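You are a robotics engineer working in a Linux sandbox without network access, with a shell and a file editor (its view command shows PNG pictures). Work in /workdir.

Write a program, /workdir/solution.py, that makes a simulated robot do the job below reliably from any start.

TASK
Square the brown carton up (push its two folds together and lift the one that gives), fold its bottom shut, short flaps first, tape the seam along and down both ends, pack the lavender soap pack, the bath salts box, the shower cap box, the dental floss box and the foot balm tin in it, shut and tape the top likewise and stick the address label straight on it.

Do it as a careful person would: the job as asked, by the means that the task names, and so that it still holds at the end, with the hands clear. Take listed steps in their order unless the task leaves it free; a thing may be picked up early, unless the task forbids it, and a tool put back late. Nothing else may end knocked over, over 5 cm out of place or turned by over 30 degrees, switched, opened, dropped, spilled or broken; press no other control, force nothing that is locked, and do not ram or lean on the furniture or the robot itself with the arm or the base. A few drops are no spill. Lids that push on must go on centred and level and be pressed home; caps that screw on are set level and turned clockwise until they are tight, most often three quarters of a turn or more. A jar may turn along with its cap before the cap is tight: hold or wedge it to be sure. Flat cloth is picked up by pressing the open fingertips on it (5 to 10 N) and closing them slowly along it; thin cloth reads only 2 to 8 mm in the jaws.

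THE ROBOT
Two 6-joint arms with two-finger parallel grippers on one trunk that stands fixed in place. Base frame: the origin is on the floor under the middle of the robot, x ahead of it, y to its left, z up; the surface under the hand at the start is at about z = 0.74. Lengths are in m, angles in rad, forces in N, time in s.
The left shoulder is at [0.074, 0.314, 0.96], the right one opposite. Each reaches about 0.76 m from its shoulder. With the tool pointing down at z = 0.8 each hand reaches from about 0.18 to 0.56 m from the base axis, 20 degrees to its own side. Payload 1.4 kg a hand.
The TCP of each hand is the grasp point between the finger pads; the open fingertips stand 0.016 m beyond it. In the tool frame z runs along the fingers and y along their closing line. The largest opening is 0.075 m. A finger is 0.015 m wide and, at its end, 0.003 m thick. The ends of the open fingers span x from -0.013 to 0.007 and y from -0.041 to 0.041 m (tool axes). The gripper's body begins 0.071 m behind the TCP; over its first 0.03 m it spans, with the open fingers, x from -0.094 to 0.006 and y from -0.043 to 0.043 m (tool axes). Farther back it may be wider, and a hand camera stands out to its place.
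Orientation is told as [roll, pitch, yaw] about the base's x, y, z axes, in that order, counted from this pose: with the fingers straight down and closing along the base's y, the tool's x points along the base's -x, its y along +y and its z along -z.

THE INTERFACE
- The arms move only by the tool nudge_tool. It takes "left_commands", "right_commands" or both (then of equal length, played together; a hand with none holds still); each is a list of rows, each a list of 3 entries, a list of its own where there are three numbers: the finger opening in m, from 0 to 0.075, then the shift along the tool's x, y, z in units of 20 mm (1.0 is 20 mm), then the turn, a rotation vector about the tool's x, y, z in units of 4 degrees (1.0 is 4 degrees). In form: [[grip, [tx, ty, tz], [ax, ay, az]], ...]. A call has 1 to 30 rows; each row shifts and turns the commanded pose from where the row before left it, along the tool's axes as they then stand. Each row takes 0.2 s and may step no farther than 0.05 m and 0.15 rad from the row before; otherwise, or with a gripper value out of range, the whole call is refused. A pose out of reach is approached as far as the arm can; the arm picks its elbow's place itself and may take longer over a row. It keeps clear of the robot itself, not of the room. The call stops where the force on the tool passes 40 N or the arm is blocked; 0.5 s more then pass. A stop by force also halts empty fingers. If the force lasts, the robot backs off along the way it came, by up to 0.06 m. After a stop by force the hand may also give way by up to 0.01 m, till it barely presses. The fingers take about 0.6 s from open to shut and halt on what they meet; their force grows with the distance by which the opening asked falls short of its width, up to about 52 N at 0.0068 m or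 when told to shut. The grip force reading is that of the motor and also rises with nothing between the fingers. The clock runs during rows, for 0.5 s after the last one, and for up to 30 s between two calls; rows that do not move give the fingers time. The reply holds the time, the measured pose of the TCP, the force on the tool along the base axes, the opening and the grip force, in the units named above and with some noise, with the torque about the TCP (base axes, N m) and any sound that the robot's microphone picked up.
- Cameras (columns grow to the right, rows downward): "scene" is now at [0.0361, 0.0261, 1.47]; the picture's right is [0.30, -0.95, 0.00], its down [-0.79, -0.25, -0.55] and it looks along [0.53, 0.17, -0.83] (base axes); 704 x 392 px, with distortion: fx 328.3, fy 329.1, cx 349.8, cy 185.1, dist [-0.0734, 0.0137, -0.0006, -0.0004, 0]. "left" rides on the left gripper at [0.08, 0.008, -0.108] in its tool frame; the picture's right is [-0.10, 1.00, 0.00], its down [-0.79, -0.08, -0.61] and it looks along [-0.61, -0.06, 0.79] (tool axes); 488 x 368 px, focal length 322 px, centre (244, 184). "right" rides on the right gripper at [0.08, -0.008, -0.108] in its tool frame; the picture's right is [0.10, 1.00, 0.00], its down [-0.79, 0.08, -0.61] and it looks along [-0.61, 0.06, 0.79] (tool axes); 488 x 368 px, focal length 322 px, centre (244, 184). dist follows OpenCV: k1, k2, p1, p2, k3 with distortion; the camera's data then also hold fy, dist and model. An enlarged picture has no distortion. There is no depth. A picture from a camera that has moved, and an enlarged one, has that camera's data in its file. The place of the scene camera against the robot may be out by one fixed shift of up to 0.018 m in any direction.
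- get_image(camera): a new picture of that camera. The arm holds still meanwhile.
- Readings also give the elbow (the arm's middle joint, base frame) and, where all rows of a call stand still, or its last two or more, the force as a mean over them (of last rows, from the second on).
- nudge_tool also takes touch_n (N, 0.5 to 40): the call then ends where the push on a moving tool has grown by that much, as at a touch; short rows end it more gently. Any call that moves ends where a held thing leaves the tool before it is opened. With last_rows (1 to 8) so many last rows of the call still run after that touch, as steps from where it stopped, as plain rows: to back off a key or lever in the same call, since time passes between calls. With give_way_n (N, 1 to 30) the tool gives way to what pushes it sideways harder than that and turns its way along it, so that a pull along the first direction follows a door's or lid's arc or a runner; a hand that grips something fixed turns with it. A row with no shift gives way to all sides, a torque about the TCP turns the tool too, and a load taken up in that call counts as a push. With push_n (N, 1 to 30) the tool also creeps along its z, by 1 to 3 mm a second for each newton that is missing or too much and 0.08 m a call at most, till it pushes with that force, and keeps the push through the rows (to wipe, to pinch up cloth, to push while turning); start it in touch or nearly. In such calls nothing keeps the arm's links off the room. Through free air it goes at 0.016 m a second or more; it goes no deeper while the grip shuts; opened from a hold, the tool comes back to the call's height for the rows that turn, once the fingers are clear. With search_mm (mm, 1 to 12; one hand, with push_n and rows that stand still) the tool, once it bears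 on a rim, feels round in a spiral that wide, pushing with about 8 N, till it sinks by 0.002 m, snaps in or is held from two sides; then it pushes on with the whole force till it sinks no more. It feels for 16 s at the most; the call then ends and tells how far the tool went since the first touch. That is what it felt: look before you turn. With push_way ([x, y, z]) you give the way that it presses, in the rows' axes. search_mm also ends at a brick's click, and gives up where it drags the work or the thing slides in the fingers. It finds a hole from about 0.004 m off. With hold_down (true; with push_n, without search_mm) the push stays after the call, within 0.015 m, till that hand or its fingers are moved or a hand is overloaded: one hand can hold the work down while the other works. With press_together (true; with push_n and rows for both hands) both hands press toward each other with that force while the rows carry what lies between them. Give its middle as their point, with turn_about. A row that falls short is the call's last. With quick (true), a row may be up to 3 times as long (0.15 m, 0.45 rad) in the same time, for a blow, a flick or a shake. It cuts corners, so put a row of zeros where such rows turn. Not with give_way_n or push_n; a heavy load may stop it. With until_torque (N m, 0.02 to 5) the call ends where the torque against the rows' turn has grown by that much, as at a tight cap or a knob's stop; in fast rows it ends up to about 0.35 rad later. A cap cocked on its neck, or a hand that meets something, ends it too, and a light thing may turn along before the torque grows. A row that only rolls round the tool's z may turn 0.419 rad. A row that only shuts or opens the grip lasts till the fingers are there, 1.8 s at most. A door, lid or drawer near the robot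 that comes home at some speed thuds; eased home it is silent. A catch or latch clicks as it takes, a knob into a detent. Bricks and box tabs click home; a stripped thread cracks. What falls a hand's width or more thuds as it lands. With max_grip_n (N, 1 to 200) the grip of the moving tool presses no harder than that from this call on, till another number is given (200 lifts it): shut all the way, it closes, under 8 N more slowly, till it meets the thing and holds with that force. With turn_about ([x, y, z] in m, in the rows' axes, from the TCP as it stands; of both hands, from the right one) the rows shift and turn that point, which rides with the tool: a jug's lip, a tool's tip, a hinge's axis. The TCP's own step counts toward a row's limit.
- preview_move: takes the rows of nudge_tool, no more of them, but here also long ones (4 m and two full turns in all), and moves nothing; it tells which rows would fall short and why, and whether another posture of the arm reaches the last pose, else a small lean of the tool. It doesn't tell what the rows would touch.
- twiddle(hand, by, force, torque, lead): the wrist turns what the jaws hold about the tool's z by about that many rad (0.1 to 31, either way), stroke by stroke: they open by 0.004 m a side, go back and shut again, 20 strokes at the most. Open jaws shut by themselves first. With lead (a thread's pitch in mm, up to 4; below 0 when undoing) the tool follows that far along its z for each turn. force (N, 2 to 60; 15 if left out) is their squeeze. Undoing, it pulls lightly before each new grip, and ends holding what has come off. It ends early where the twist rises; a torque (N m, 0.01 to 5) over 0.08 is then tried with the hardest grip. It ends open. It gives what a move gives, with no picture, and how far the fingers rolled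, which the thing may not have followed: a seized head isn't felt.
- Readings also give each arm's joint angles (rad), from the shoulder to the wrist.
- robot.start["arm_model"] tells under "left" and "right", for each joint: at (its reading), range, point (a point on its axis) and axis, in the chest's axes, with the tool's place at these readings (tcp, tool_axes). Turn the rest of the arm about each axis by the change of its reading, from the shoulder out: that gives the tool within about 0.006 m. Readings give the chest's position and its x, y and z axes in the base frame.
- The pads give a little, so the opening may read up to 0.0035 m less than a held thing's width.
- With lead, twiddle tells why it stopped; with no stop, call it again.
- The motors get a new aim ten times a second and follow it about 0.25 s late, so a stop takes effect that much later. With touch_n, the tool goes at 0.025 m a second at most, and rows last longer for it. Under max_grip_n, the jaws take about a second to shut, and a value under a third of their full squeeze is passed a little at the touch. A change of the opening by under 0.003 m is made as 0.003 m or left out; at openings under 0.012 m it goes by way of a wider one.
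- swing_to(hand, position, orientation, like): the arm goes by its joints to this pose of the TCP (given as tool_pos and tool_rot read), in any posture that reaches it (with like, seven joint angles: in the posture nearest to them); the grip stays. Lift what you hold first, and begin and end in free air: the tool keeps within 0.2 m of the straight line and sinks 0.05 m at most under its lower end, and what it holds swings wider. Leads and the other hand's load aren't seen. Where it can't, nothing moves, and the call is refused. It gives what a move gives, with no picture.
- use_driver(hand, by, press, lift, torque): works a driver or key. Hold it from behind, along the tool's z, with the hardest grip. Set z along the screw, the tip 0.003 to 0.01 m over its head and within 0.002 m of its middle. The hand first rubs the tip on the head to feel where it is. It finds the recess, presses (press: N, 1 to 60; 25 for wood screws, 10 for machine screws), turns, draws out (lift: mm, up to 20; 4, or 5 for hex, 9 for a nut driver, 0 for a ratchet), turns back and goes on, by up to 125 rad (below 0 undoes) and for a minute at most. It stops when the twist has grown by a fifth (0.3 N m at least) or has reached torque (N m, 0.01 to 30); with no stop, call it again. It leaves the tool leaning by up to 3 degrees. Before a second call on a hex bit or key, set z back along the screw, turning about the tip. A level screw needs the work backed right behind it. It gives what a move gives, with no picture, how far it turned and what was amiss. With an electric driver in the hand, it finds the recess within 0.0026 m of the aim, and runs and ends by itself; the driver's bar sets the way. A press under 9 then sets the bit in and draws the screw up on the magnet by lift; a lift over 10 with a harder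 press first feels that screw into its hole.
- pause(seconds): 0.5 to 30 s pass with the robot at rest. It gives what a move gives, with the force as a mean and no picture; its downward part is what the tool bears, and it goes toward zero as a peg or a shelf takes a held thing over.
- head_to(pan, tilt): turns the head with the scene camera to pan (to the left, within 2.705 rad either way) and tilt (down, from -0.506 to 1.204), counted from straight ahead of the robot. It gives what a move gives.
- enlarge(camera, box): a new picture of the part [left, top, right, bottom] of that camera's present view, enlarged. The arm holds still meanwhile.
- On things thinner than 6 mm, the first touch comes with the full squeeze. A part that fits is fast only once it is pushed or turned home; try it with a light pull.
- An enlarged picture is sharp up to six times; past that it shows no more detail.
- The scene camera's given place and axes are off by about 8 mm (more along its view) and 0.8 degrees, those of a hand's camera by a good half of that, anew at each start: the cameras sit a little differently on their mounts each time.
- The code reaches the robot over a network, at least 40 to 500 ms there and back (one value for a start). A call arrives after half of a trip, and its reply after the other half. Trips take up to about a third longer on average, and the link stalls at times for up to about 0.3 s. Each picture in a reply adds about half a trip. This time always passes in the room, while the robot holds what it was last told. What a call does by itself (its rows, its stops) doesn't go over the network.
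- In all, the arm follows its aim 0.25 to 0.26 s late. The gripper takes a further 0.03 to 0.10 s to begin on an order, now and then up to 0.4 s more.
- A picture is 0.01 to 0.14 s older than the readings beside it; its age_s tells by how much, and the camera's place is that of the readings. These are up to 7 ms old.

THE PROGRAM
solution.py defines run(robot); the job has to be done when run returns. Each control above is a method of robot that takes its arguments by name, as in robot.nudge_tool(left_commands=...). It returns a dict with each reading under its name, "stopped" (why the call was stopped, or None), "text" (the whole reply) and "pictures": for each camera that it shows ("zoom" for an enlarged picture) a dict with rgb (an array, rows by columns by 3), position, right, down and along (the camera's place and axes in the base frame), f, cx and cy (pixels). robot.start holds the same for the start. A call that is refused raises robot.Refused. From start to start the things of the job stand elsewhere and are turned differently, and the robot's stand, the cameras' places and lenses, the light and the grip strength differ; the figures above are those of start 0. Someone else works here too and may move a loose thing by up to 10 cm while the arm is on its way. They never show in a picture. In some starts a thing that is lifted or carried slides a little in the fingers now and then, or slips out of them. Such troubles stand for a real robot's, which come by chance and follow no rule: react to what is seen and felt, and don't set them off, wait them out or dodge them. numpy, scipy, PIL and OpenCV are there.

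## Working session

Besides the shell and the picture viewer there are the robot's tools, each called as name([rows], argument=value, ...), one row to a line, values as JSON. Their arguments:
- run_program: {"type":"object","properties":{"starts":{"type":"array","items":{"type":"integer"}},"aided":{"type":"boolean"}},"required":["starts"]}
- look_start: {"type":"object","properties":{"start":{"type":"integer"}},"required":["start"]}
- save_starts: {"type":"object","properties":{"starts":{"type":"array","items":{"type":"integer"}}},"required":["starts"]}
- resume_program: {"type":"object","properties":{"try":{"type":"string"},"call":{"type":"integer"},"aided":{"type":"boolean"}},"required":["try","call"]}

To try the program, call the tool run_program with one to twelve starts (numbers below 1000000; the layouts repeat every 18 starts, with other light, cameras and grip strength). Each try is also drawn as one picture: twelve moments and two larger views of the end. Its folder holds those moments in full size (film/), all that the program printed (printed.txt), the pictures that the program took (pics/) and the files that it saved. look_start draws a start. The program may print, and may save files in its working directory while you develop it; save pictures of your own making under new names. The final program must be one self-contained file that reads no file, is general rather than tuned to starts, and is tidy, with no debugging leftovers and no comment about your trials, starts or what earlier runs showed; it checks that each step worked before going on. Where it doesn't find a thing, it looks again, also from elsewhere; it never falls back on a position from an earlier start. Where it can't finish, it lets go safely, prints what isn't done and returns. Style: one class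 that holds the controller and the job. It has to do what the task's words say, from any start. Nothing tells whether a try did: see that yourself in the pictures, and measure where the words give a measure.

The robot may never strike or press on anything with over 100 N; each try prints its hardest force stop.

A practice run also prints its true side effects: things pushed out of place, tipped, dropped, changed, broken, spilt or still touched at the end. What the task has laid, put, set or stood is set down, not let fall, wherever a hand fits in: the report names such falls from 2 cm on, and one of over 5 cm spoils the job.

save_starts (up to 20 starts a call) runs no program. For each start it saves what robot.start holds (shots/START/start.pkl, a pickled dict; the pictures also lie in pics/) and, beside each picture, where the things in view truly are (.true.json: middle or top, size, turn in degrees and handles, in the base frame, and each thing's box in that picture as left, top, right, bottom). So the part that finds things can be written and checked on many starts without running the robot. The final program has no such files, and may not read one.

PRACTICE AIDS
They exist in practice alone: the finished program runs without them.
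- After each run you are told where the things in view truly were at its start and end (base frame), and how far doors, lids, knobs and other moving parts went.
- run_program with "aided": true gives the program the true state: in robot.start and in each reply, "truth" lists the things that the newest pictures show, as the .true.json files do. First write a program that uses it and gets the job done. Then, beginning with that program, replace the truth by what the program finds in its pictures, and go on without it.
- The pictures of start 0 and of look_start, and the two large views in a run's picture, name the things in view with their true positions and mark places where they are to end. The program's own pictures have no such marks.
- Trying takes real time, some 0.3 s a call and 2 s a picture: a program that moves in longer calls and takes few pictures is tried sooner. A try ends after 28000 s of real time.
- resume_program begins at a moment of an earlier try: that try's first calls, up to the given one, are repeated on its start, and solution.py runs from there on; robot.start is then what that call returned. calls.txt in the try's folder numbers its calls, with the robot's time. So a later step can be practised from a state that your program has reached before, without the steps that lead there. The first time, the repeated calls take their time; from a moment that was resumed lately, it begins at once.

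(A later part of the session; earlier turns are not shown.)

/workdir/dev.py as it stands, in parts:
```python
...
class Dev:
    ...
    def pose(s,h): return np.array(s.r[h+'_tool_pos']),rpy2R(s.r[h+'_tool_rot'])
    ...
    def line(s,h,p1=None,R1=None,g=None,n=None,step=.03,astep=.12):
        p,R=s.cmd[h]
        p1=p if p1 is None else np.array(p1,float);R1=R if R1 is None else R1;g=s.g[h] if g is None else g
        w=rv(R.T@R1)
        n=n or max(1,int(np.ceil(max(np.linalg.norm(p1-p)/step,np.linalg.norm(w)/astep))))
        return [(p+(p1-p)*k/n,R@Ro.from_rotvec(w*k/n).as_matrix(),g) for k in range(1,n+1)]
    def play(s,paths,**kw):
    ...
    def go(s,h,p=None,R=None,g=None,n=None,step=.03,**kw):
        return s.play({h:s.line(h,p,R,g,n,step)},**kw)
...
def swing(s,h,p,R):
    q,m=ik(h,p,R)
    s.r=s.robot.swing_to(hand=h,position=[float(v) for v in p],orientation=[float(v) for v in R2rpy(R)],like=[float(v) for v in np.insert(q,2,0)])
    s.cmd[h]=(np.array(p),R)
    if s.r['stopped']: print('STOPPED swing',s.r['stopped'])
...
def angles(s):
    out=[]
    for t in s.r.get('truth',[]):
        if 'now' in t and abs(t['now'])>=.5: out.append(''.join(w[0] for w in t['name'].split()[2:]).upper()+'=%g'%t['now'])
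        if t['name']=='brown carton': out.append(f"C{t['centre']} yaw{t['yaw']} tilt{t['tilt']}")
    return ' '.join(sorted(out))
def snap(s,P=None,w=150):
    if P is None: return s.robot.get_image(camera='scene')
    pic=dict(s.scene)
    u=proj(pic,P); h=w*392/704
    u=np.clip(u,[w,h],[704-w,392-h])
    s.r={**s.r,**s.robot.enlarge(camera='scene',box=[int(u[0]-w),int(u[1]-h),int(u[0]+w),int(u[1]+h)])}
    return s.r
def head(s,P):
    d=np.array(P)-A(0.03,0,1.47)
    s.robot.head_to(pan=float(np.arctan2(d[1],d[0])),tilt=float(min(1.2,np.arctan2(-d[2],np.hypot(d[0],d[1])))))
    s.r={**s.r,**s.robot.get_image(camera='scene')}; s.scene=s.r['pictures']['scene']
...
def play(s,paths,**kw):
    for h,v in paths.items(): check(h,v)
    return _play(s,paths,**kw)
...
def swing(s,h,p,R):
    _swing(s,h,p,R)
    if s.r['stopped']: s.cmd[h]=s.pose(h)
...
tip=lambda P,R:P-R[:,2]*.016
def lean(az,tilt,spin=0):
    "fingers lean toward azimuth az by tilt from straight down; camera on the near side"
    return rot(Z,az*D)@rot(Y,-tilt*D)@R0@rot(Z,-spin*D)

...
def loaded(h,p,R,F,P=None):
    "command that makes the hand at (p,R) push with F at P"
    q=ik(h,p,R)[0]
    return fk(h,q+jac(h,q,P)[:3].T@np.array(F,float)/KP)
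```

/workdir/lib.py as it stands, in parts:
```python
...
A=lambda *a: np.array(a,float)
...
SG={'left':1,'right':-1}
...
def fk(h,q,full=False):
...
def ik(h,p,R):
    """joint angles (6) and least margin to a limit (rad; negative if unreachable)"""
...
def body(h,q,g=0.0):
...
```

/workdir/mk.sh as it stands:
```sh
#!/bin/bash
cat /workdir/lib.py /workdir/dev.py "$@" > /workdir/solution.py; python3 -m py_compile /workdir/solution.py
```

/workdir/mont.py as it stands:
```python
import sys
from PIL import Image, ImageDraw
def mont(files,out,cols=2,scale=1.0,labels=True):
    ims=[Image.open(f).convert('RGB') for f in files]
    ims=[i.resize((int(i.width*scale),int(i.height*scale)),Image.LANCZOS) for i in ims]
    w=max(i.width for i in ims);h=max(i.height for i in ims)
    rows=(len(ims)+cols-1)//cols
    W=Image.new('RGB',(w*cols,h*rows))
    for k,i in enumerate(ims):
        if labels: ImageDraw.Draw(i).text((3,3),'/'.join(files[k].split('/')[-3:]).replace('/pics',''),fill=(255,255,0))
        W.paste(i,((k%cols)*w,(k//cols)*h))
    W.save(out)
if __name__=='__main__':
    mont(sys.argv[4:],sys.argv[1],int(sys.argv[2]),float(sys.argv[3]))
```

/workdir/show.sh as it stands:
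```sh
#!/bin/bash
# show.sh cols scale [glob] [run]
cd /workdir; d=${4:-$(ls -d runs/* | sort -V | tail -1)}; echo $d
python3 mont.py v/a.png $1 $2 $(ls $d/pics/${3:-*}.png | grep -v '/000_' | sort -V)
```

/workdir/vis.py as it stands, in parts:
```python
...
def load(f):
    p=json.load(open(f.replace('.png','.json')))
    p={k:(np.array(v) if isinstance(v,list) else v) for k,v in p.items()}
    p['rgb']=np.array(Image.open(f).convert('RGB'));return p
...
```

View /workdir/v/a.png

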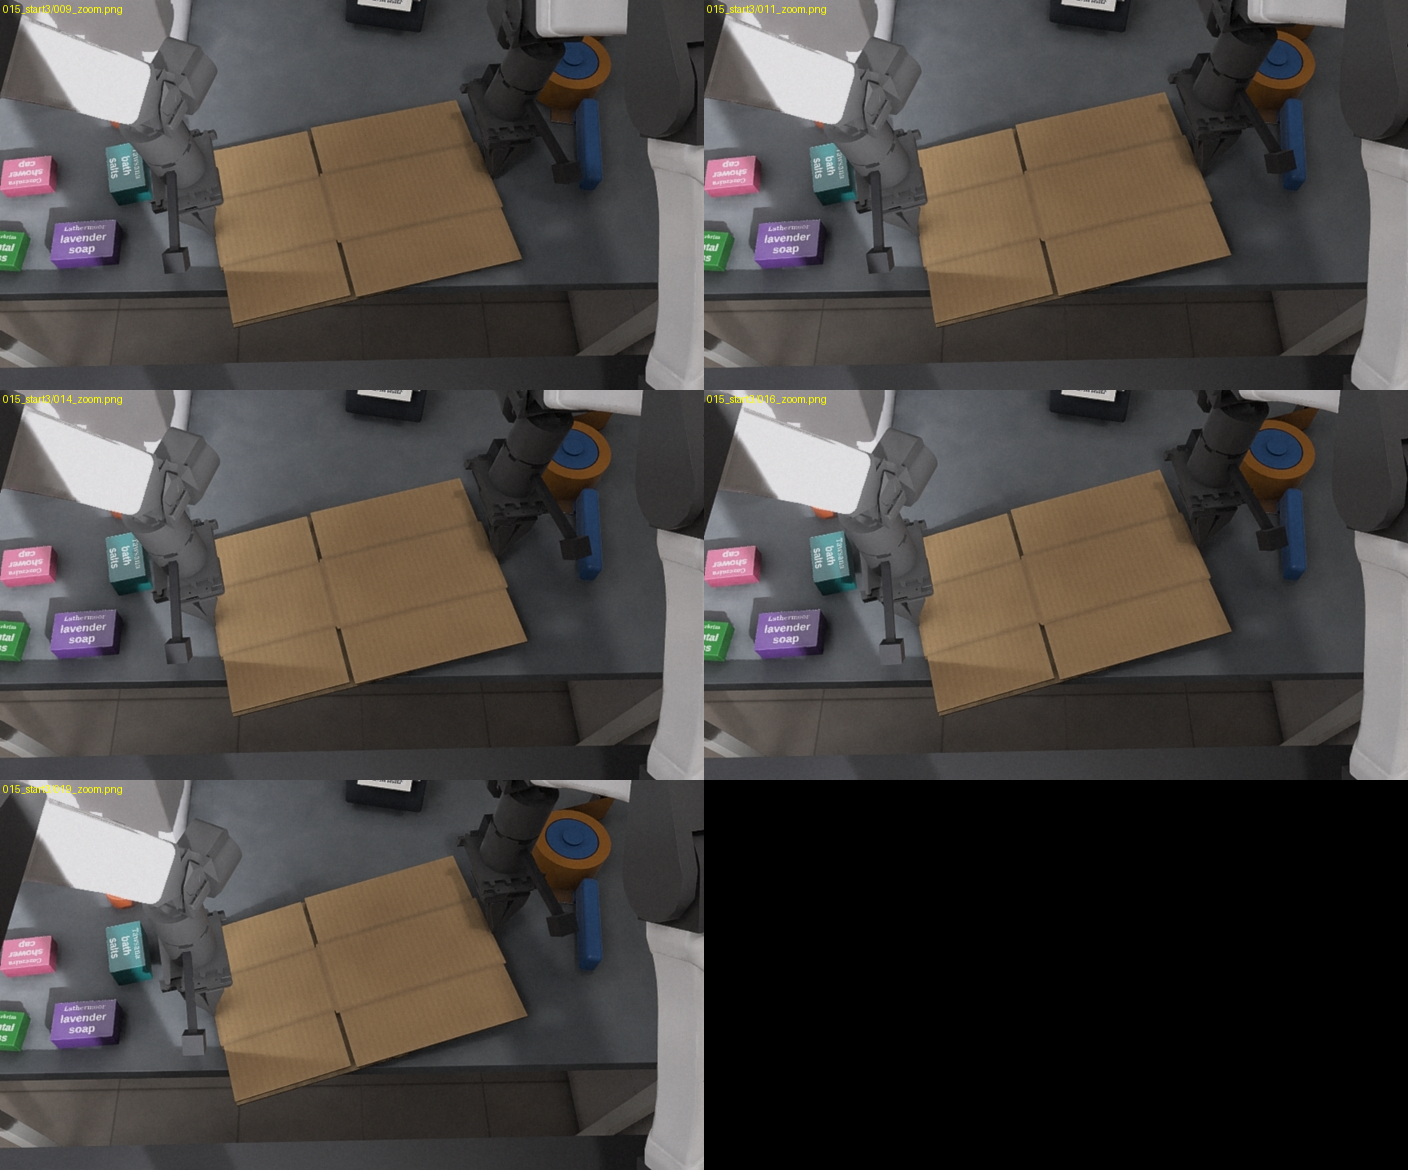

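```bash
cd /workdir && cat >> dev.py <<'EOF'
def settle(s,goals,tol=.0012,n=4,axes=None):
    "correct the commands until the readings are at the goals {hand: position}"
    for i in range(n):
        pa={}
        for h,p in goals.items():
            e=p-s.pose(h)[0]
            if axes is not None: e=e*axes
            if np.abs(e).max()>tol: pa[h]=s.line(h,s.cmd[h][0]+e*.9,n=2)
        if not pa: break
        s.play(pa)
Dev.settle=settle
def touch(s,hands,depth=.02):
    "lower until the reading stops following; returns the heights"
    z={}
    s.play({h:s.line(h,s.cmd[h][0]-Z*depth,step=.004) for h in hands})
    return {h:s.pose(h)[0][2] for h in hands}
Dev.touch=touch
def tipof(s,h):
    p,R=s.pose(h);return p+R[:,2]*.016
Dev.tipof=tipof
def clear(h,p,R,g=0):
    q,m=ik(h,p,R);c,r=body(h,q,g)
    d=np.linalg.norm(np.maximum(np.maximum(A(-.2,-.41,.86)-c,c-A(.15,.41,.89)),0),axis=1)-r
    return round(m,2),round(d[4:].min(),3),round((c[:-20,2]-r[:-20]).min()-.74,3)
EOF
python3 - <<'EOF'
exec(open('/workdir/vis.py').read())
C=A(.426,.039,.74);a=-92*D;u=A(np.cos(a),np.sin(a),0);v=np.cross(Z,u)
P=C+u*.025-v*.135
for az in (0,-20,-40):
  for t in (30,40,50):
    print(az,t,[clear('left',tip(P,lean(az,t,sp)),lean(az,t,sp)) for sp in (90,-90)])
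P=C+u*.275
for t in (40,50,60):
    print(t,[clear('right',tip(P,lean(88,t,sp)),lean(88,t,sp)) for sp in (90,-90)])
print(lean(0,40,90),lean(88,50,-90))
EOF
```

```text
0 30 [(np.float64(-0.49), np.float64(0.014), np.float64(0.02)), (np.float64(1.0), np.float64(0.014), np.float64(0.017))]
0 40 [(np.float64(-0.53), np.float64(-0.013), np.float64(0.018)), (np.float64(0.88), np.float64(-0.013), np.float64(0.014))]
0 50 [(np.float64(-0.55), np.float64(-0.033), np.float64(0.015)), (np.float64(0.71), np.float64(-0.033), np.float64(0.01))]
-20 30 [(np.float64(-0.02), np.float64(0.032), np.float64(0.02)), (np.float64(0.78), np.float64(0.004), np.float64(0.017))]
-20 40 [(np.float64(-0.02), np.float64(0.009), np.float64(0.018)), (np.float64(0.67), np.float64(-0.021), np.float64(0.014))]
-20 50 [(np.float64(0.0), np.float64(-0.02), np.float64(0.015)), (np.float64(0.59), np.float64(-0.035), np.float64(0.01))]
-40 30 [(np.float64(0.41), np.float64(0.02), np.float64(0.02)), (np.float64(0.61), np.float64(0.007), np.float64(0.017))]
-40 40 [(np.float64(0.36), np.float64(0.012), np.float64(0.018)), (np.float64(0.47), np.float64(-0.014), np.float64(0.014))]
-40 50 [(np.float64(0.27), np.float64(-0.015), np.float64(0.015)), (np.float64(0.38), np.float64(-0.03), np.float64(0.01))]
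40 [(np.float64(-0.91), np.float64(0.173), np.float64(0.018)), (np.float64(0.84), np.float64(0.165), np.float64(0.014))]
50 [(np.float64(-0.78), np.float64(0.175), np.float64(0.015)), (np.float64(0.68), np.float64(0.167), np.float64(0.01))]
60 [(np.float64(-0.6), np.float64(0.177), np.float64(0.011)), (np.float64(0.52), np.float64(0.171), np.float64(0.004))]
[[-0.     -0.766   0.6428]
 [-1.      0.      0.    ]
 [-0.     -0.6428 -0.766 ]] [[-0.9994  0.0224  0.0267]
 [ 0.0349  0.6424  0.7656]
 [-0.      0.766  -0.6428]]
```

```bash
cd /workdir && cat > e.py <<'EOF'
def run(robot):
    s=Dev(robot);h='right'
    C=A(.426,.039,.74);a=-92*D;u=A(np.cos(a),np.sin(a),0);v=np.cross(Z,u)
    s.head(C+u*.03+Z*.05)
    s.g={'left':0,'right':0}
    RL=lean(-2,30,-90);RR=lean(88,50,-90)
    PL=C+u*.02-v*.145;PR=C+u*.285
    s.swing('left',tip(PL+Z*.06,RL),RL)
    s.swing('right',tip(PR+Z*.06,RR),RR)
    s.play({'left':s.line('left',tip(PL+Z*.02,RL),step=.01),'right':s.line('right',tip(PR+Z*.02,RR),step=.01)})
    z=s.touch(SG,.025);print(z,s.tipof('left'),s.tipof('right'))
    def rep(t,P=C+u*.05,w=120):
        s.snap(P,w);print(t,[(np.round(A(*[(s.tipof(h)-C)@e for e in (u,v,Z)])*1e3),s.r[h+'_force']) for h in SG],s.angles())
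    gl=tip(PL,RL);gl[2]=z['left']+.0065
    gr=tip(PR,RR);gr[2]=z['right']+.001
    s.settle({'left':gl,'right':gr},n=5);rep('hover',PL,50)
    s.go('left',s.cmd['left'][0]+v*.03,step=.006);s.settle({'left':gl+v*.03},n=2);rep('in',PL,50)
    p,R=s.pose('left');s.go('left',*loaded('left',p-Z*.003,R,-Z*12,p+R[:,2]*.016),n=6);rep('pin',PL,50)
    s.go('right',s.cmd['right'][0]-u*.042,step=.006);rep('under')
    for i in range(5):
        s.go('right',s.cmd['right'][0]+Z*.012-u*.002*i,n=3);rep(i)
    s.go('right',s.cmd['right'][0]+u*.05,n=8);rep('off')
    s.go('left',s.cmd['left'][0]+Z*.04-v*.03,n=4);rep('free')
EOF
./mk.sh e.py
```

```text
(no output)
```

run_program(starts=[7], aided=true)

```text
start 7: the program ran to its end; ended at 31 s after 34 calls; force stops 0; side effects: none; picture: runs/016_start7/film.png
truly, at the start (base frame, m): brown carton middle [0.426, 0.039, 0.742], turned -92.0 degrees; lavender soap pack middle [0.353, 0.226, 0.754], turned 92.0 degrees; brown carton inside top [0.381, 0.041, 0.818], turned -92.0 degrees; bath salts box middle [0.33, 0.336, 0.759], turned 92.0 degrees; shower cap box middle [0.433, 0.288, 0.751], turned -112.0 degrees; dental floss box middle [0.385, 0.445, 0.75], turned 28.0 degrees; foot balm tin middle [0.248, 0.269, 0.752], turned 164.0 degrees; address label middle [0.635, -0.202, 0.815], turned -69.0 degrees; blue tape gun middle [0.433, -0.408, 0.769], turned -7.0 degrees; brown carton left bottom flap middle [0.342, 0.078, 0.748], turned to 0.0 degrees (shut 90.0, open 0.0); brown carton right bottom flap middle [0.333, -0.142, 0.744], turned to -0.0 degrees (shut 90.0, open 0.0); brown carton left wall middle [0.427, 0.074, 0.748], turned to 2.0 degrees (shut 90.0, open 0.0); brown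 carton front bottom flap middle [0.337, 0.043, 0.742], turned to 0.0 degrees (shut 90.0, open 0.0); brown carton right wall middle [0.418, -0.146, 0.744], turned to 2.0 degrees (shut 90.0, open 0.0); brown carton back bottom flap middle [0.331, -0.107, 0.751], turned to 0.0 degrees (shut 90.0, open 0.0); brown carton back wall middle [0.419, -0.111, 0.751], turned to 178.0 degrees (shut 90.0, open 0.0)
truly, at the end (base frame, m): brown carton middle [0.386, 0.075, 0.742], turned -82.0 degrees; lavender soap pack middle [0.353, 0.226, 0.754], turned 92.0 degrees; brown carton inside top [0.342, 0.069, 0.819], turned -82.0 degrees; bath salts box middle [0.33, 0.336, 0.759], turned 92.0 degrees; shower cap box middle [0.433, 0.288, 0.751], turned -112.0 degrees; dental floss box middle [0.385, 0.445, 0.75], turned 28.0 degrees; foot balm tin middle [0.248, 0.269, 0.752], turned 164.0 degrees; address label middle [0.635, -0.202, 0.815], turned -69.0 degrees; brown carton front bottom flap middle [0.298, 0.063, 0.742], turned to -0.0 degrees (shut 90.0, open 0.0); brown carton left bottom flap middle [0.297, 0.098, 0.748], turned to 0.4 degrees (shut 90.0, open 0.0); brown carton left wall middle [0.381, 0.11, 0.748], turned to 2.0 degrees (shut 90.0, open 0.0); brown carton back bottom flap middle [0.318, -0.086, 0.751], turned to -0.3 degrees (shut 90.0, open 0.0); brown carton right wall middle [0.411, -0.109, 0.744], turned to 2.0 degrees (shut 90.0, open 0.0); blue tape gun middle [0.433, -0.418, 0.769], turned -8.0 degrees; brown carton right bottom flap middle [0.326, -0.12, 0.745], turned to 0.6 degrees (shut 90.0, open 0.0); brown carton back wall middle [0.406, -0.074, 0.751], turned to 178.0 degrees (shut 90.0, open 0.0)
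truly, parts that move: brown carton left bottom flap turns from 90 (shut) to 0 (open) degrees: 0 at the start, -0.7 to 0.5 on the way, 0.4 at the end; brown carton right bottom flap turns from 90 (shut) to 0 (open) degrees: -0 at the start, -0 to 0.6 on the way, 0.6 at the end; brown carton left wall turns from 90 (shut) to 0 (open) degrees: 2 at the start, 2 to 2 on the way, 2 at the end; brown carton front bottom flap turns from 90 (shut) to 0 (open) degrees: 0 at the start, 0 to 1.3 on the way, -0 at the end; brown carton right wall turns from 90 (shut) to 0 (open) degrees: 2 at the start, 2 to 2 on the way, 2 at the end; brown carton back bottom flap turns from 90 (shut) to 0 (open) degrees: 0 at the start, -0.3 to 0 on the way, -0.3 at the end; brown carton back wall turns from 90 (shut) to 0 (open) degrees: 178 at the start, 178 to 178 on the way, 178 at the end; brown carton back top flap turns from 90 (shut) to 0 (open) degrees: 0 at the start, 0 to 0 on the way, 0 at the end
{'left': np.float64(0.7586), 'right': np.float64(0.7632)} [0.2804 0.0208 0.7447] [ 0.4164 -0.2427  0.7531]
hover [(array([  21., -144.,   13.]), [-0.6, 0.9, -0.6]), (array([286.,   0.,  14.]), [-3.1, 3.7, 5.2])] BW=178 C[0.426, 0.039, 0.742] yaw-92.0 tilt0 LW=2 RW=2
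in [(array([  22., -113.,   16.]), [-1.3, 0.1, 6.5]), (array([286.,   0.,  14.]), [-2.7, 3.7, 6.0])] BW=178 C[0.426, 0.039, 0.742] yaw-92.0 tilt0 LW=2 RW=2
pin [(array([  23., -115.,   14.]), [-0.3, 0.4, 12.9]), (array([286.,   0.,  14.]), [-4.4, 4.2, 6.2])] BW=178 C[0.426, 0.039, 0.742] yaw-92.0 tilt0 LBF=0.5 LW=2 RW=2
under [(array([  23., -115.,   14.]), [-0.8, -0.2, 12.5]), (array([257.,   1.,   0.]), [2.6, -4.5, 0.3])] BW=178 C[0.426, 0.039, 0.742] yaw-92.0 tilt0 LBF=0.5 LW=2 RW=2
0 [(array([  23., -115.,   14.]), [-0.9, 0.2, 13.7]), (array([257.,   1.,   1.]), [3.3, -3.0, -3.0])] BW=178 C[0.426, 0.039, 0.742] yaw-92.0 tilt0 LW=2 RW=2
1 [(array([  23., -115.,   14.]), [-2.1, 0.4, 15.2]), (array([258.,   1.,   6.]), [3.4, -2.9, -6.6])] BW=178 C[0.426, 0.039, 0.745] yaw-92.0 tilt2 FBF=0.5 LW=2 RW=2
2 [(array([  23., -116.,   15.]), [-2.7, 0.1, 15.9]), (array([257.,   0.,  14.]), [3.2, -4.0, -7.0])] BW=178 C[0.425, 0.039, 0.752] yaw-92.0 tilt5 FBF=0.7 LW=2 RW=2
3 [(array([  22., -116.,   16.]), [-2.1, 0.7, 15.3]), (array([256.,   3.,  24.]), [3.0, -4.7, -5.5])] BW=178 C[0.425, 0.041, 0.761] yaw-92.0 tilt10 FBF=1 LW=2 RW=2
4 [(array([  22., -115.,   17.]), [-3.3, 0.8, 16.6]), (array([253.,   7.,  36.]), [2.2, -5.6, -3.9])] BW=178 C[0.424, 0.043, 0.774] yaw-91.0 tilt16 FBF=1.3 LBF=-0.7 LW=2 RW=2
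off [(array([  21., -116.,   14.]), [-0.1, 0.1, 11.0]), (array([282.,  -1.,  59.]), [-3.1, 1.9, 1.2])] BW=178 C[0.424, 0.048, 0.742] yaw-88.0 tilt0 LW=2 RBF=0.6 RW=2
free [(array([   4., -167.,   18.]), [1.0, -2.5, -1.9]), (array([282.,  -1.,  59.]), [-2.9, 0.8, 1.8])] BW=178 C[0.386, 0.075, 0.742] yaw-82.0 tilt0 LW=2 RBF=0.6 RW=2
```

```bash
cd /workdir && ./show.sh 3 .66 '*zoom*'
```

```text
runs/016_start7
```

View /workdir/v/a.png

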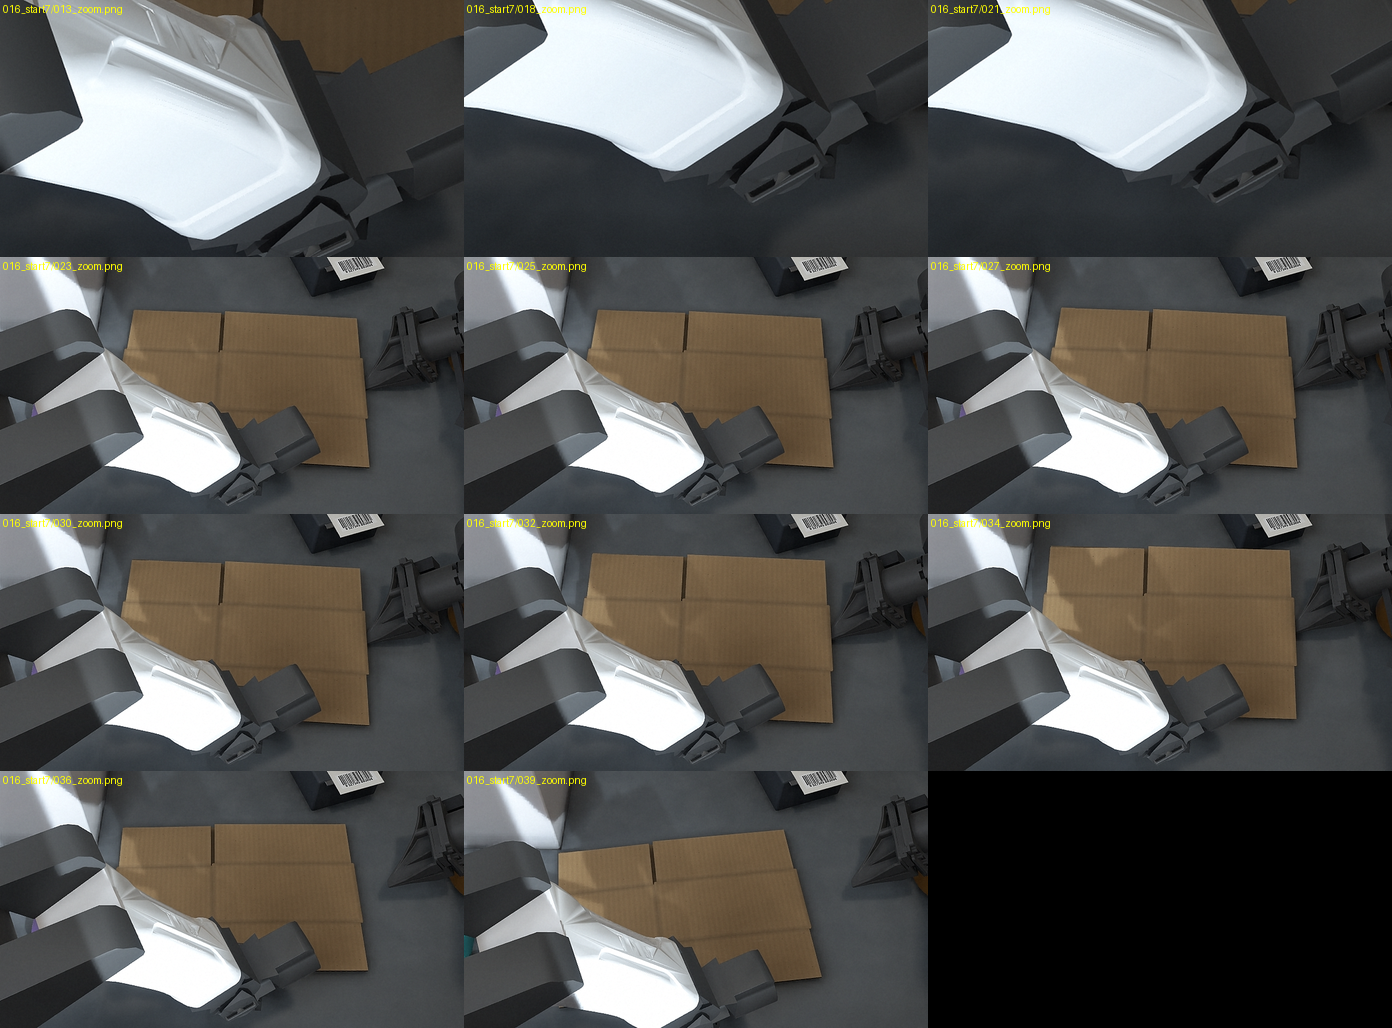

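```bash
cd /workdir
python3 mont.py v/a.png 3 .8 $(for i in 1 13 14 16 10 4; do ls shots/$i/pics/*scene.png; done)
```

```text
(no output)
```

View /workdir/v/a.png

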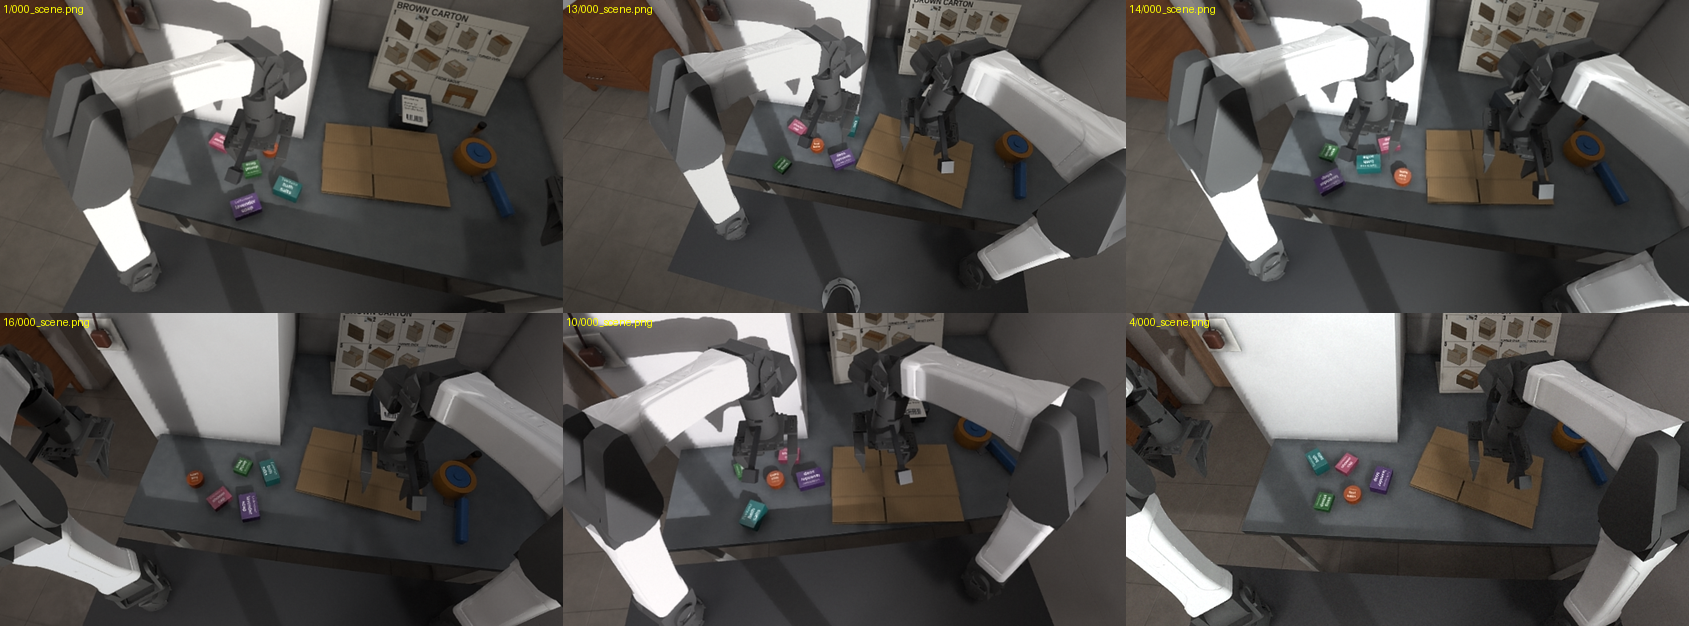

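```bash
cd /workdir && cat > e.py <<'EOF'
def run(robot):
    s=Dev(robot)
    C=A(.517,-.131,.74);a=-85*D;u=A(np.cos(a),np.sin(a),0);v=np.cross(Z,u)
    s.head(C+u*.03+Z*.05)
    s.g={'left':0,'right':0}
    def rep(t,P=C+u*.07+Z*.03,w=110):
        s.snap(P,w);print(t,[(np.round(A(*[(s.tipof(h)-C)@e for e in (u,v,Z)])*1e3),s.r[h+'_force']) for h in SG],s.angles())
    RL=lean(-65,40,0);RR=lean(15,45,90)
    PL=C-u*.03;PR=C+u*.17-v*.15
    print(clear('left',tip(PL,RL),RL),clear('right',tip(PR,RR),RR))
    s.swing('left',tip(PL+Z*.06,RL),RL)
    s.swing('right',tip(PR+Z*.06,RR),RR)
    s.play({'left':s.line('left',tip(PL+Z*.02,RL),step=.01),'right':s.line('right',tip(PR+Z*.02,RR),step=.01)})
    z=s.touch(SG,.025);rep('touch')
    s.go('right',s.cmd['right'][0]+Z*.006,n=2)
    s.go('right',s.cmd['right'][0]+v*.04,step=.005);rep('in')
    p0=s.cmd['right'][0]
    for an in (15,30,50,70,85):
        s.go('right',p0+v*.066*(1-np.cos(an*D))+Z*(.066*np.sin(an*D)+.004),step=.005);rep(an)
    s.go('right',s.cmd['right'][0]-v*.06,step=.02);rep('back')
    robot.pause(seconds=3);rep('wait')
EOF
./mk.sh e.py
```

```text
(no output)
```

run_program(starts=[1], aided=true)

```text
start 1: the program ran to its end; ended at 34 s after 24 calls; force stops 1, the hardest at 52 N; side effects: pc carton left is still touched; picture: runs/017_start1/film.png
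truly, at the start (base frame, m): brown carton middle [0.517, -0.131, 0.742], turned -85.0 degrees; lavender soap pack middle [0.289, 0.158, 0.754], turned -56.0 degrees; brown carton inside top [0.473, -0.135, 0.818], turned -85.0 degrees; bath salts box middle [0.363, 0.059, 0.759], turned -101.0 degrees; shower cap box middle [0.474, 0.295, 0.751], turned 76.0 degrees; dental floss box middle [0.406, 0.175, 0.75], turned 119.0 degrees; foot balm tin middle [0.486, 0.14, 0.752], turned 167.0 degrees; address label middle [0.692, -0.28, 0.815], turned -90.0 degrees; brown carton left bottom flap middle [0.429, -0.103, 0.748], turned to 0.0 degrees (shut 90.0, open 0.0); brown carton right bottom flap middle [0.448, -0.323, 0.744], turned to -0.0 degrees (shut 90.0, open 0.0); brown carton front bottom flap middle [0.428, -0.139, 0.742], turned to 0.0 degrees (shut 90.0, open 0.0); brown carton back bottom flap middle [0.441, -0.288, 0.751], turned to 0.0 degrees (shut 90.0, open 0.0); brown carton left wall middle [0.514, -0.096, 0.748], turned to 2.0 degrees (shut 90.0, open 0.0); blue tape gun middle [0.556, -0.496, 0.769], turned 14.0 degrees; brown carton left top flap middle [0.599, -0.089, 0.748], turned to 0.0 degrees (shut 90.0, open 0.0); brown carton back wall middle [0.53, -0.281, 0.751], turned to 178.0 degrees (shut 90.0, open 0.0)
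truly, at the end (base frame, m): brown carton middle [0.519, -0.133, 0.742], turned -86.0 degrees; lavender soap pack middle [0.289, 0.158, 0.754], turned -56.0 degrees; brown carton inside top [0.475, -0.137, 0.818], turned -86.0 degrees; bath salts box middle [0.363, 0.059, 0.759], turned -101.0 degrees; shower cap box middle [0.474, 0.295, 0.751], turned 76.0 degrees; dental floss box middle [0.406, 0.175, 0.75], turned 119.0 degrees; foot balm tin middle [0.486, 0.14, 0.752], turned 167.0 degrees; address label middle [0.692, -0.28, 0.815], turned -90.0 degrees; brown carton left wall middle [0.516, -0.098, 0.748], turned to 2.0 degrees (shut 90.0, open 0.0); brown carton left top flap middle [0.601, -0.091, 0.748], turned to 0.0 degrees (shut 90.0, open 0.0); brown carton left bottom flap middle [0.432, -0.105, 0.748], turned to 0.0 degrees (shut 90.0, open 0.0); brown carton back bottom flap middle [0.442, -0.29, 0.751], turned to 0.0 degrees (shut 90.0, open 0.0); brown carton front top flap middle [0.608, -0.126, 0.742], turned to 0.0 degrees (shut 90.0, open 0.0); brown carton front bottom flap middle [0.431, -0.14, 0.742], turned to 0.0 degrees (shut 90.0, open 0.0); brown carton back wall middle [0.531, -0.283, 0.751], turned to 178.0 degrees (shut 90.0, open 0.0); brown carton back top flap middle [0.619, -0.276, 0.751], turned to 0.0 degrees (shut 90.0, open 0.0)
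truly, parts that move: brown carton left bottom flap turns from 90 (shut) to 0 (open) degrees: 0 at the start, 0 to 0 on the way, 0 at the end; brown carton right bottom flap turns from 90 (shut) to 0 (open) degrees: -0 at the start, -0 to -0 on the way, -0 at the end; brown carton front bottom flap turns from 90 (shut) to 0 (open) degrees: 0 at the start, 0 to 0 on the way, 0 at the end; brown carton back bottom flap turns from 90 (shut) to 0 (open) degrees: 0 at the start, 0 to 0 on the way, 0 at the end; brown carton left wall turns from 90 (shut) to 0 (open) degrees: 2 at the start, 2 to 2 on the way, 2 at the end; brown carton left top flap turns from 90 (shut) to 0 (open) degrees: 0 at the start, 0 to 0 on the way, 0 at the end; brown carton back wall turns from 90 (shut) to 0 (open) degrees: 178 at the start, 178 to 178 on the way, 178 at the end; brown carton front top flap turns from 90 (shut) to 0 (open) degrees: 0 at the start, 0 to 0 on the way, 0 at the end
(np.float64(0.74), np.float64(0.22), np.float64(0.019)) (np.float64(0.14), np.float64(0.014), np.float64(0.016))
touch [(array([-28.,   6.,  17.]), [-3.2, 3.3, 4.5]), (array([ 170., -151.,   -0.]), [-4.0, -1.6, 8.3])] BW=178 C[0.519, -0.133, 0.742] yaw-85.0 tilt0 LW=2
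STOPPED stopped in row 9 (right hand): the force on the tool passed its limit at 52 N (the readings are from after the stop); the commanded pose is now the measured one
in [(array([-27.,   8.,  19.]), [0.6, -0.3, 0.7]), (array([ 170., -136.,    4.]), [-1.0, -0.9, -0.1])] BW=178 C[0.519, -0.133, 0.742] yaw-86.0 tilt0 LW=2
15 [(array([-27.,   8.,  19.]), [0.5, -1.2, -0.4]), (array([ 169., -136.,   19.]), [1.2, -0.3, -4.5])] BW=178 C[0.519, -0.133, 0.742] yaw-86.0 tilt0 LW=2
30 [(array([-27.,   8.,  19.]), [0.5, -0.1, 0.8]), (array([ 170., -134.,   32.]), [-1.1, 0.0, -6.9])] BW=178 C[0.519, -0.133, 0.742] yaw-86.0 tilt0 LW=2
50 [(array([-27.,   8.,  19.]), [0.3, -0.1, -0.2]), (array([ 170., -118.,   49.]), [-0.4, 0.3, -4.0])] BW=178 C[0.519, -0.133, 0.742] yaw-86.0 tilt0 LW=2
70 [(array([-27.,   8.,  19.]), [0.2, -0.6, -0.2]), (array([170., -98.,  60.]), [0.3, -0.5, -2.8])] BW=178 C[0.519, -0.133, 0.742] yaw-86.0 tilt0 LW=2
85 [(array([-27.,   8.,  19.]), [0.0, -0.8, 0.2]), (array([170., -78.,  70.]), [-3.3, -1.5, -0.2])] BW=178 C[0.519, -0.133, 0.742] yaw-86.0 tilt0 LW=2
back [(array([-27.,   8.,  19.]), [1.9, 0.3, 0.2]), (array([ 168., -138.,   65.]), [2.4, 1.5, -1.4])] BW=178 C[0.519, -0.133, 0.742] yaw-86.0 tilt0 LW=2
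wait [(array([-27.,   8.,  19.]), [1.9, 0.3, 0.2]), (array([ 168., -138.,   65.]), [2.4, 1.5, -1.4])] BW=178 C[0.519, -0.133, 0.742] yaw-86.0 tilt0 LW=2
```

```bash
cd /workdir && ./show.sh 3 .66 '*zoom*'
```

```text
runs/017_start1
```

View /workdir/v/a.png

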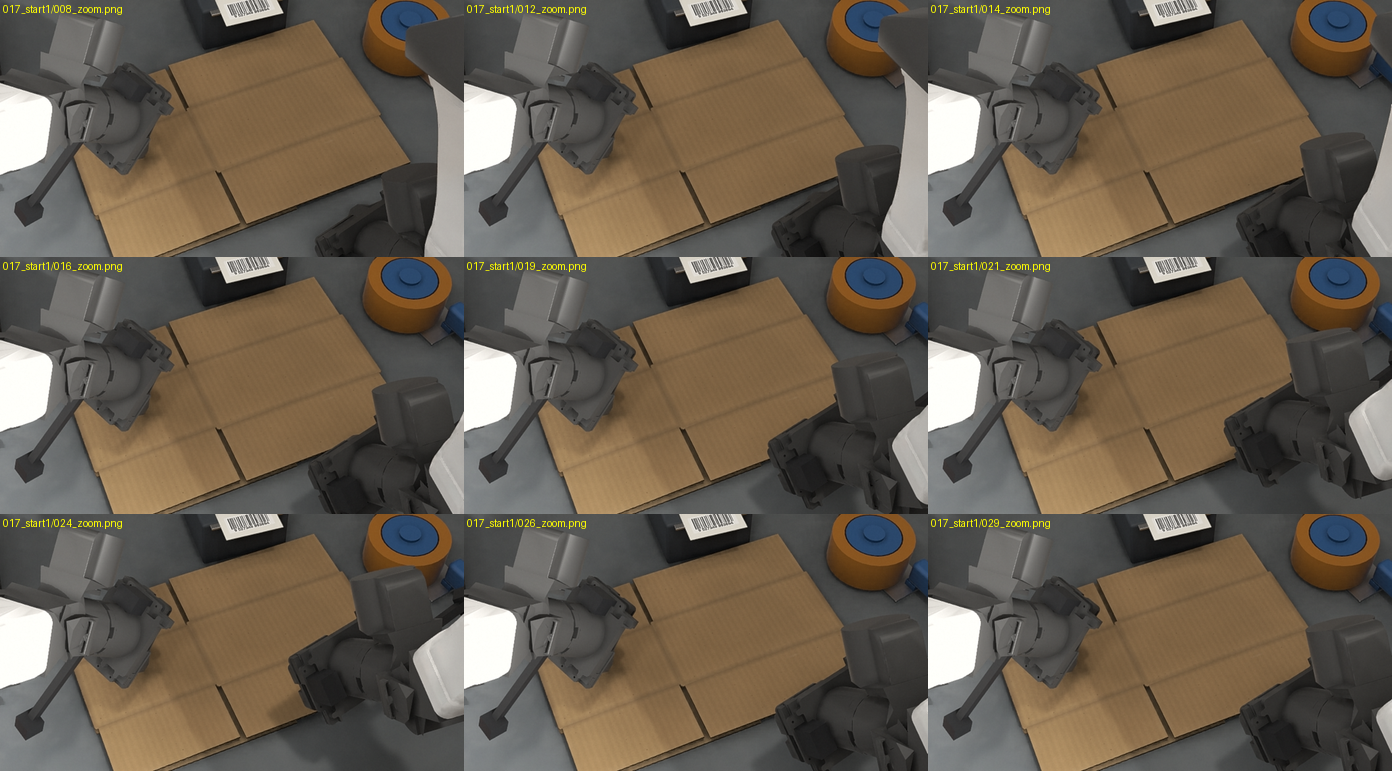

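```bash
cd /workdir
cat > e.py <<'EOF'
def run(robot):
    s=Dev(robot);rng=np.random.default_rng(1);L=[]
    base={'left':[(A(.36,.2,.93),lean(-30,20,0)),(A(.42,.12,.90),lean(-60,45,0)),(A(.5,.15,1.0),lean(-10,70,0))],
          'right':[(A(.36,-.2,.93),lean(30,20,0)),(A(.45,-.3,.90),lean(15,45,90)),(A(.5,-.15,1.0),lean(10,70,0))]}
    for k in range(3):
        for h in SG: s.swing(h,*base[h][k])
        q0={h:ik(h,*base[h][k])[0] for h in SG};qc=dict(q0)
        for i in range(30):
            pa={};amp=rng.choice([.01,.02,.04,.08]);n=int(rng.choice([1,2,4,8]))
            for h in SG:
                q1=qc[h]+(rng.normal(size=6)*amp*A(.5,.5,.5,1,1,1))-(qc[h]-q0[h])*.3
                q1=qc[h]+np.clip(q1-qc[h],-.03*n,.03*n)
                pa[h]=[(*fk(h,qc[h]+(q1-qc[h])*j/n),.075) for j in range(1,n+1)];qc[h]=q1
            s.play(pa)
            L.append((k,n,dict(qc),{x:y for x,y in s.r.items() if x not in('pictures','text','truth')}))
    pickle.dump(L,open('fr.pkl','wb'))
EOF
./mk.sh e.py
```

```text
(no output)
```

run_program(starts=[1], aided=true)

```text
start 1: the program ran to its end; ended at 163 s after 96 calls; force stops 0; side effects: none; picture: runs/018_start1/film.png
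truly, at the start (base frame, m): brown carton middle [0.517, -0.131, 0.742], turned -85.0 degrees; lavender soap pack middle [0.289, 0.158, 0.754], turned -56.0 degrees; brown carton inside top [0.473, -0.135, 0.818], turned -85.0 degrees; bath salts box middle [0.363, 0.059, 0.759], turned -101.0 degrees; shower cap box middle [0.474, 0.295, 0.751], turned 76.0 degrees; dental floss box middle [0.406, 0.175, 0.75], turned 119.0 degrees; foot balm tin middle [0.486, 0.14, 0.752], turned 167.0 degrees; address label middle [0.692, -0.28, 0.815], turned -90.0 degrees; brown carton left bottom flap middle [0.429, -0.103, 0.748], turned to 0.0 degrees (shut 90.0, open 0.0); brown carton right bottom flap middle [0.448, -0.323, 0.744], turned to -0.0 degrees (shut 90.0, open 0.0); brown carton front bottom flap middle [0.428, -0.139, 0.742], turned to 0.0 degrees (shut 90.0, open 0.0); brown carton back bottom flap middle [0.441, -0.288, 0.751], turned to 0.0 degrees (shut 90.0, open 0.0); brown carton left wall middle [0.514, -0.096, 0.748], turned to 2.0 degrees (shut 90.0, open 0.0); blue tape gun middle [0.556, -0.496, 0.769], turned 14.0 degrees; brown carton left top flap middle [0.599, -0.089, 0.748], turned to 0.0 degrees (shut 90.0, open 0.0); brown carton back wall middle [0.53, -0.281, 0.751], turned to 178.0 degrees (shut 90.0, open 0.0)
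truly, at the end (base frame, m): brown carton middle [0.517, -0.131, 0.742], turned -85.0 degrees; lavender soap pack middle [0.289, 0.158, 0.754], turned -56.0 degrees; brown carton inside top [0.473, -0.135, 0.818], turned -85.0 degrees; bath salts box middle [0.363, 0.059, 0.759], turned -101.0 degrees; shower cap box middle [0.474, 0.295, 0.751], turned 76.0 degrees; dental floss box middle [0.406, 0.175, 0.75], turned 119.0 degrees; foot balm tin middle [0.486, 0.14, 0.752], turned 167.0 degrees; address label middle [0.692, -0.28, 0.815], turned -90.0 degrees; brown carton left wall middle [0.514, -0.096, 0.748], turned to 2.0 degrees (shut 90.0, open 0.0); brown carton left bottom flap middle [0.429, -0.103, 0.748], turned to 0.0 degrees (shut 90.0, open 0.0); brown carton front bottom flap middle [0.428, -0.139, 0.742], turned to 0.0 degrees (shut 90.0, open 0.0); brown carton left top flap middle [0.599, -0.089, 0.748], turned to 0.0 degrees (shut 90.0, open 0.0); brown carton front top flap middle [0.605, -0.124, 0.742], turned to 0.0 degrees (shut 90.0, open 0.0); brown carton back wall middle [0.53, -0.281, 0.751], turned to 178.0 degrees (shut 90.0, open 0.0); brown carton back bottom flap middle [0.441, -0.288, 0.751], turned to 0.0 degrees (shut 90.0, open 0.0); brown carton back top flap middle [0.618, -0.273, 0.751], turned to 0.0 degrees (shut 90.0, open 0.0)
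truly, parts that move: brown carton left bottom flap turns from 90 (shut) to 0 (open) degrees: 0 at the start, 0 to 0 on the way, 0 at the end; brown carton right bottom flap turns from 90 (shut) to 0 (open) degrees: -0 at the start, -0 to -0 on the way, -0 at the end; brown carton front bottom flap turns from 90 (shut) to 0 (open) degrees: 0 at the start, 0 to 0 on the way, 0 at the end; brown carton back bottom flap turns from 90 (shut) to 0 (open) degrees: 0 at the start, 0 to 0 on the way, 0 at the end; brown carton left wall turns from 90 (shut) to 0 (open) degrees: 2 at the start, 2 to 2 on the way, 2 at the end; brown carton left top flap turns from 90 (shut) to 0 (open) degrees: 0 at the start, 0 to 0 on the way, 0 at the end; brown carton back wall turns from 90 (shut) to 0 (open) degrees: 178 at the start, 178 to 178 on the way, 178 at the end; brown carton front top flap turns from 90 (shut) to 0 (open) degrees: 0 at the start, 0 to 0 on the way, 0 at the end
```

```bash
cd /workdir && cat > plot.py <<'EOF'
import numpy as np,cv2
def scatter(panels,cols=3,size=(440,300),out='/workdir/v/a.png'):
    "panels: list of (title,[(x,y,colour,line?),...])"
    W,H=size;rows=-(-len(panels)//cols);im=np.full((rows*H,cols*W,3),255,np.uint8)
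    for i,(t,ser) in enumerate(panels):
        ox,oy=(i%cols)*W,(i//cols)*H
        xs=np.concatenate([np.ravel(a[0]) for a in ser]);ys=np.concatenate([np.ravel(a[1]) for a in ser])
        x0,x1,y0,y1=xs.min(),xs.max()+1e-9,ys.min(),ys.max()+1e-9
        f=lambda x,y:(int(ox+45+(x-x0)/(x1-x0)*(W-55)),int(oy+H-20-(y-y0)/(y1-y0)*(H-40)))
        for y in np.linspace(y0,y1,5):cv2.line(im,f(x0,y),f(x1,y),(230,)*3);cv2.putText(im,'%.3g'%y,(ox,f(x0,y)[1]),0,.35,(0,0,0))
        for x in np.linspace(x0,x1,5):cv2.putText(im,'%.3g'%x,(f(x,y0)[0]-15,oy+H-5),0,.35,(0,0,0))
        if y0<0<y1:cv2.line(im,f(x0,0),f(x1,0),(150,)*3)
        if x0<0<x1:cv2.line(im,f(0,y0),f(0,y1),(150,)*3)
        for a in ser:
            P=[f(x,y) for x,y in zip(a[0],a[1])]
            if len(a)>3: cv2.polylines(im,[np.array(P)],False,a[2])
            else:
                for p in P:cv2.circle(im,p,2,a[2],-1)
        cv2.putText(im,t,(ox+50,oy+13),0,.45,(0,0,0))
    cv2.imwrite(out,im)
EOF
python3 - <<'EOF'
exec(open('/workdir/vis.py').read());from plot import scatter
L=pickle.load(open(glob.glob('runs/018*/**/fr.pkl',recursive=True)[0],'rb'))
pan=[];col=[(255,0,0),(0,160,0),(0,0,255)]
for h in SG:
  for j in range(6):
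    ser=[]
    for k in range(3):
        M=[l for l in L if l[0]==k]
        qc=np.array([l[2][h] for l in M]);q=np.array([np.delete(l[3][h+'_joint angles'],2) for l in M])
        ser.append(((qc[1:]-q[:-1])[:,j]*1e3,(qc[1:]-q[1:])[:,j]*1e3,col[k]))
    pan.append((f'{h} j{j}: lead before vs lead after (mrad)',ser))
scatter(pan,3,(460,260))
EOF
```

```text
(no output)
```

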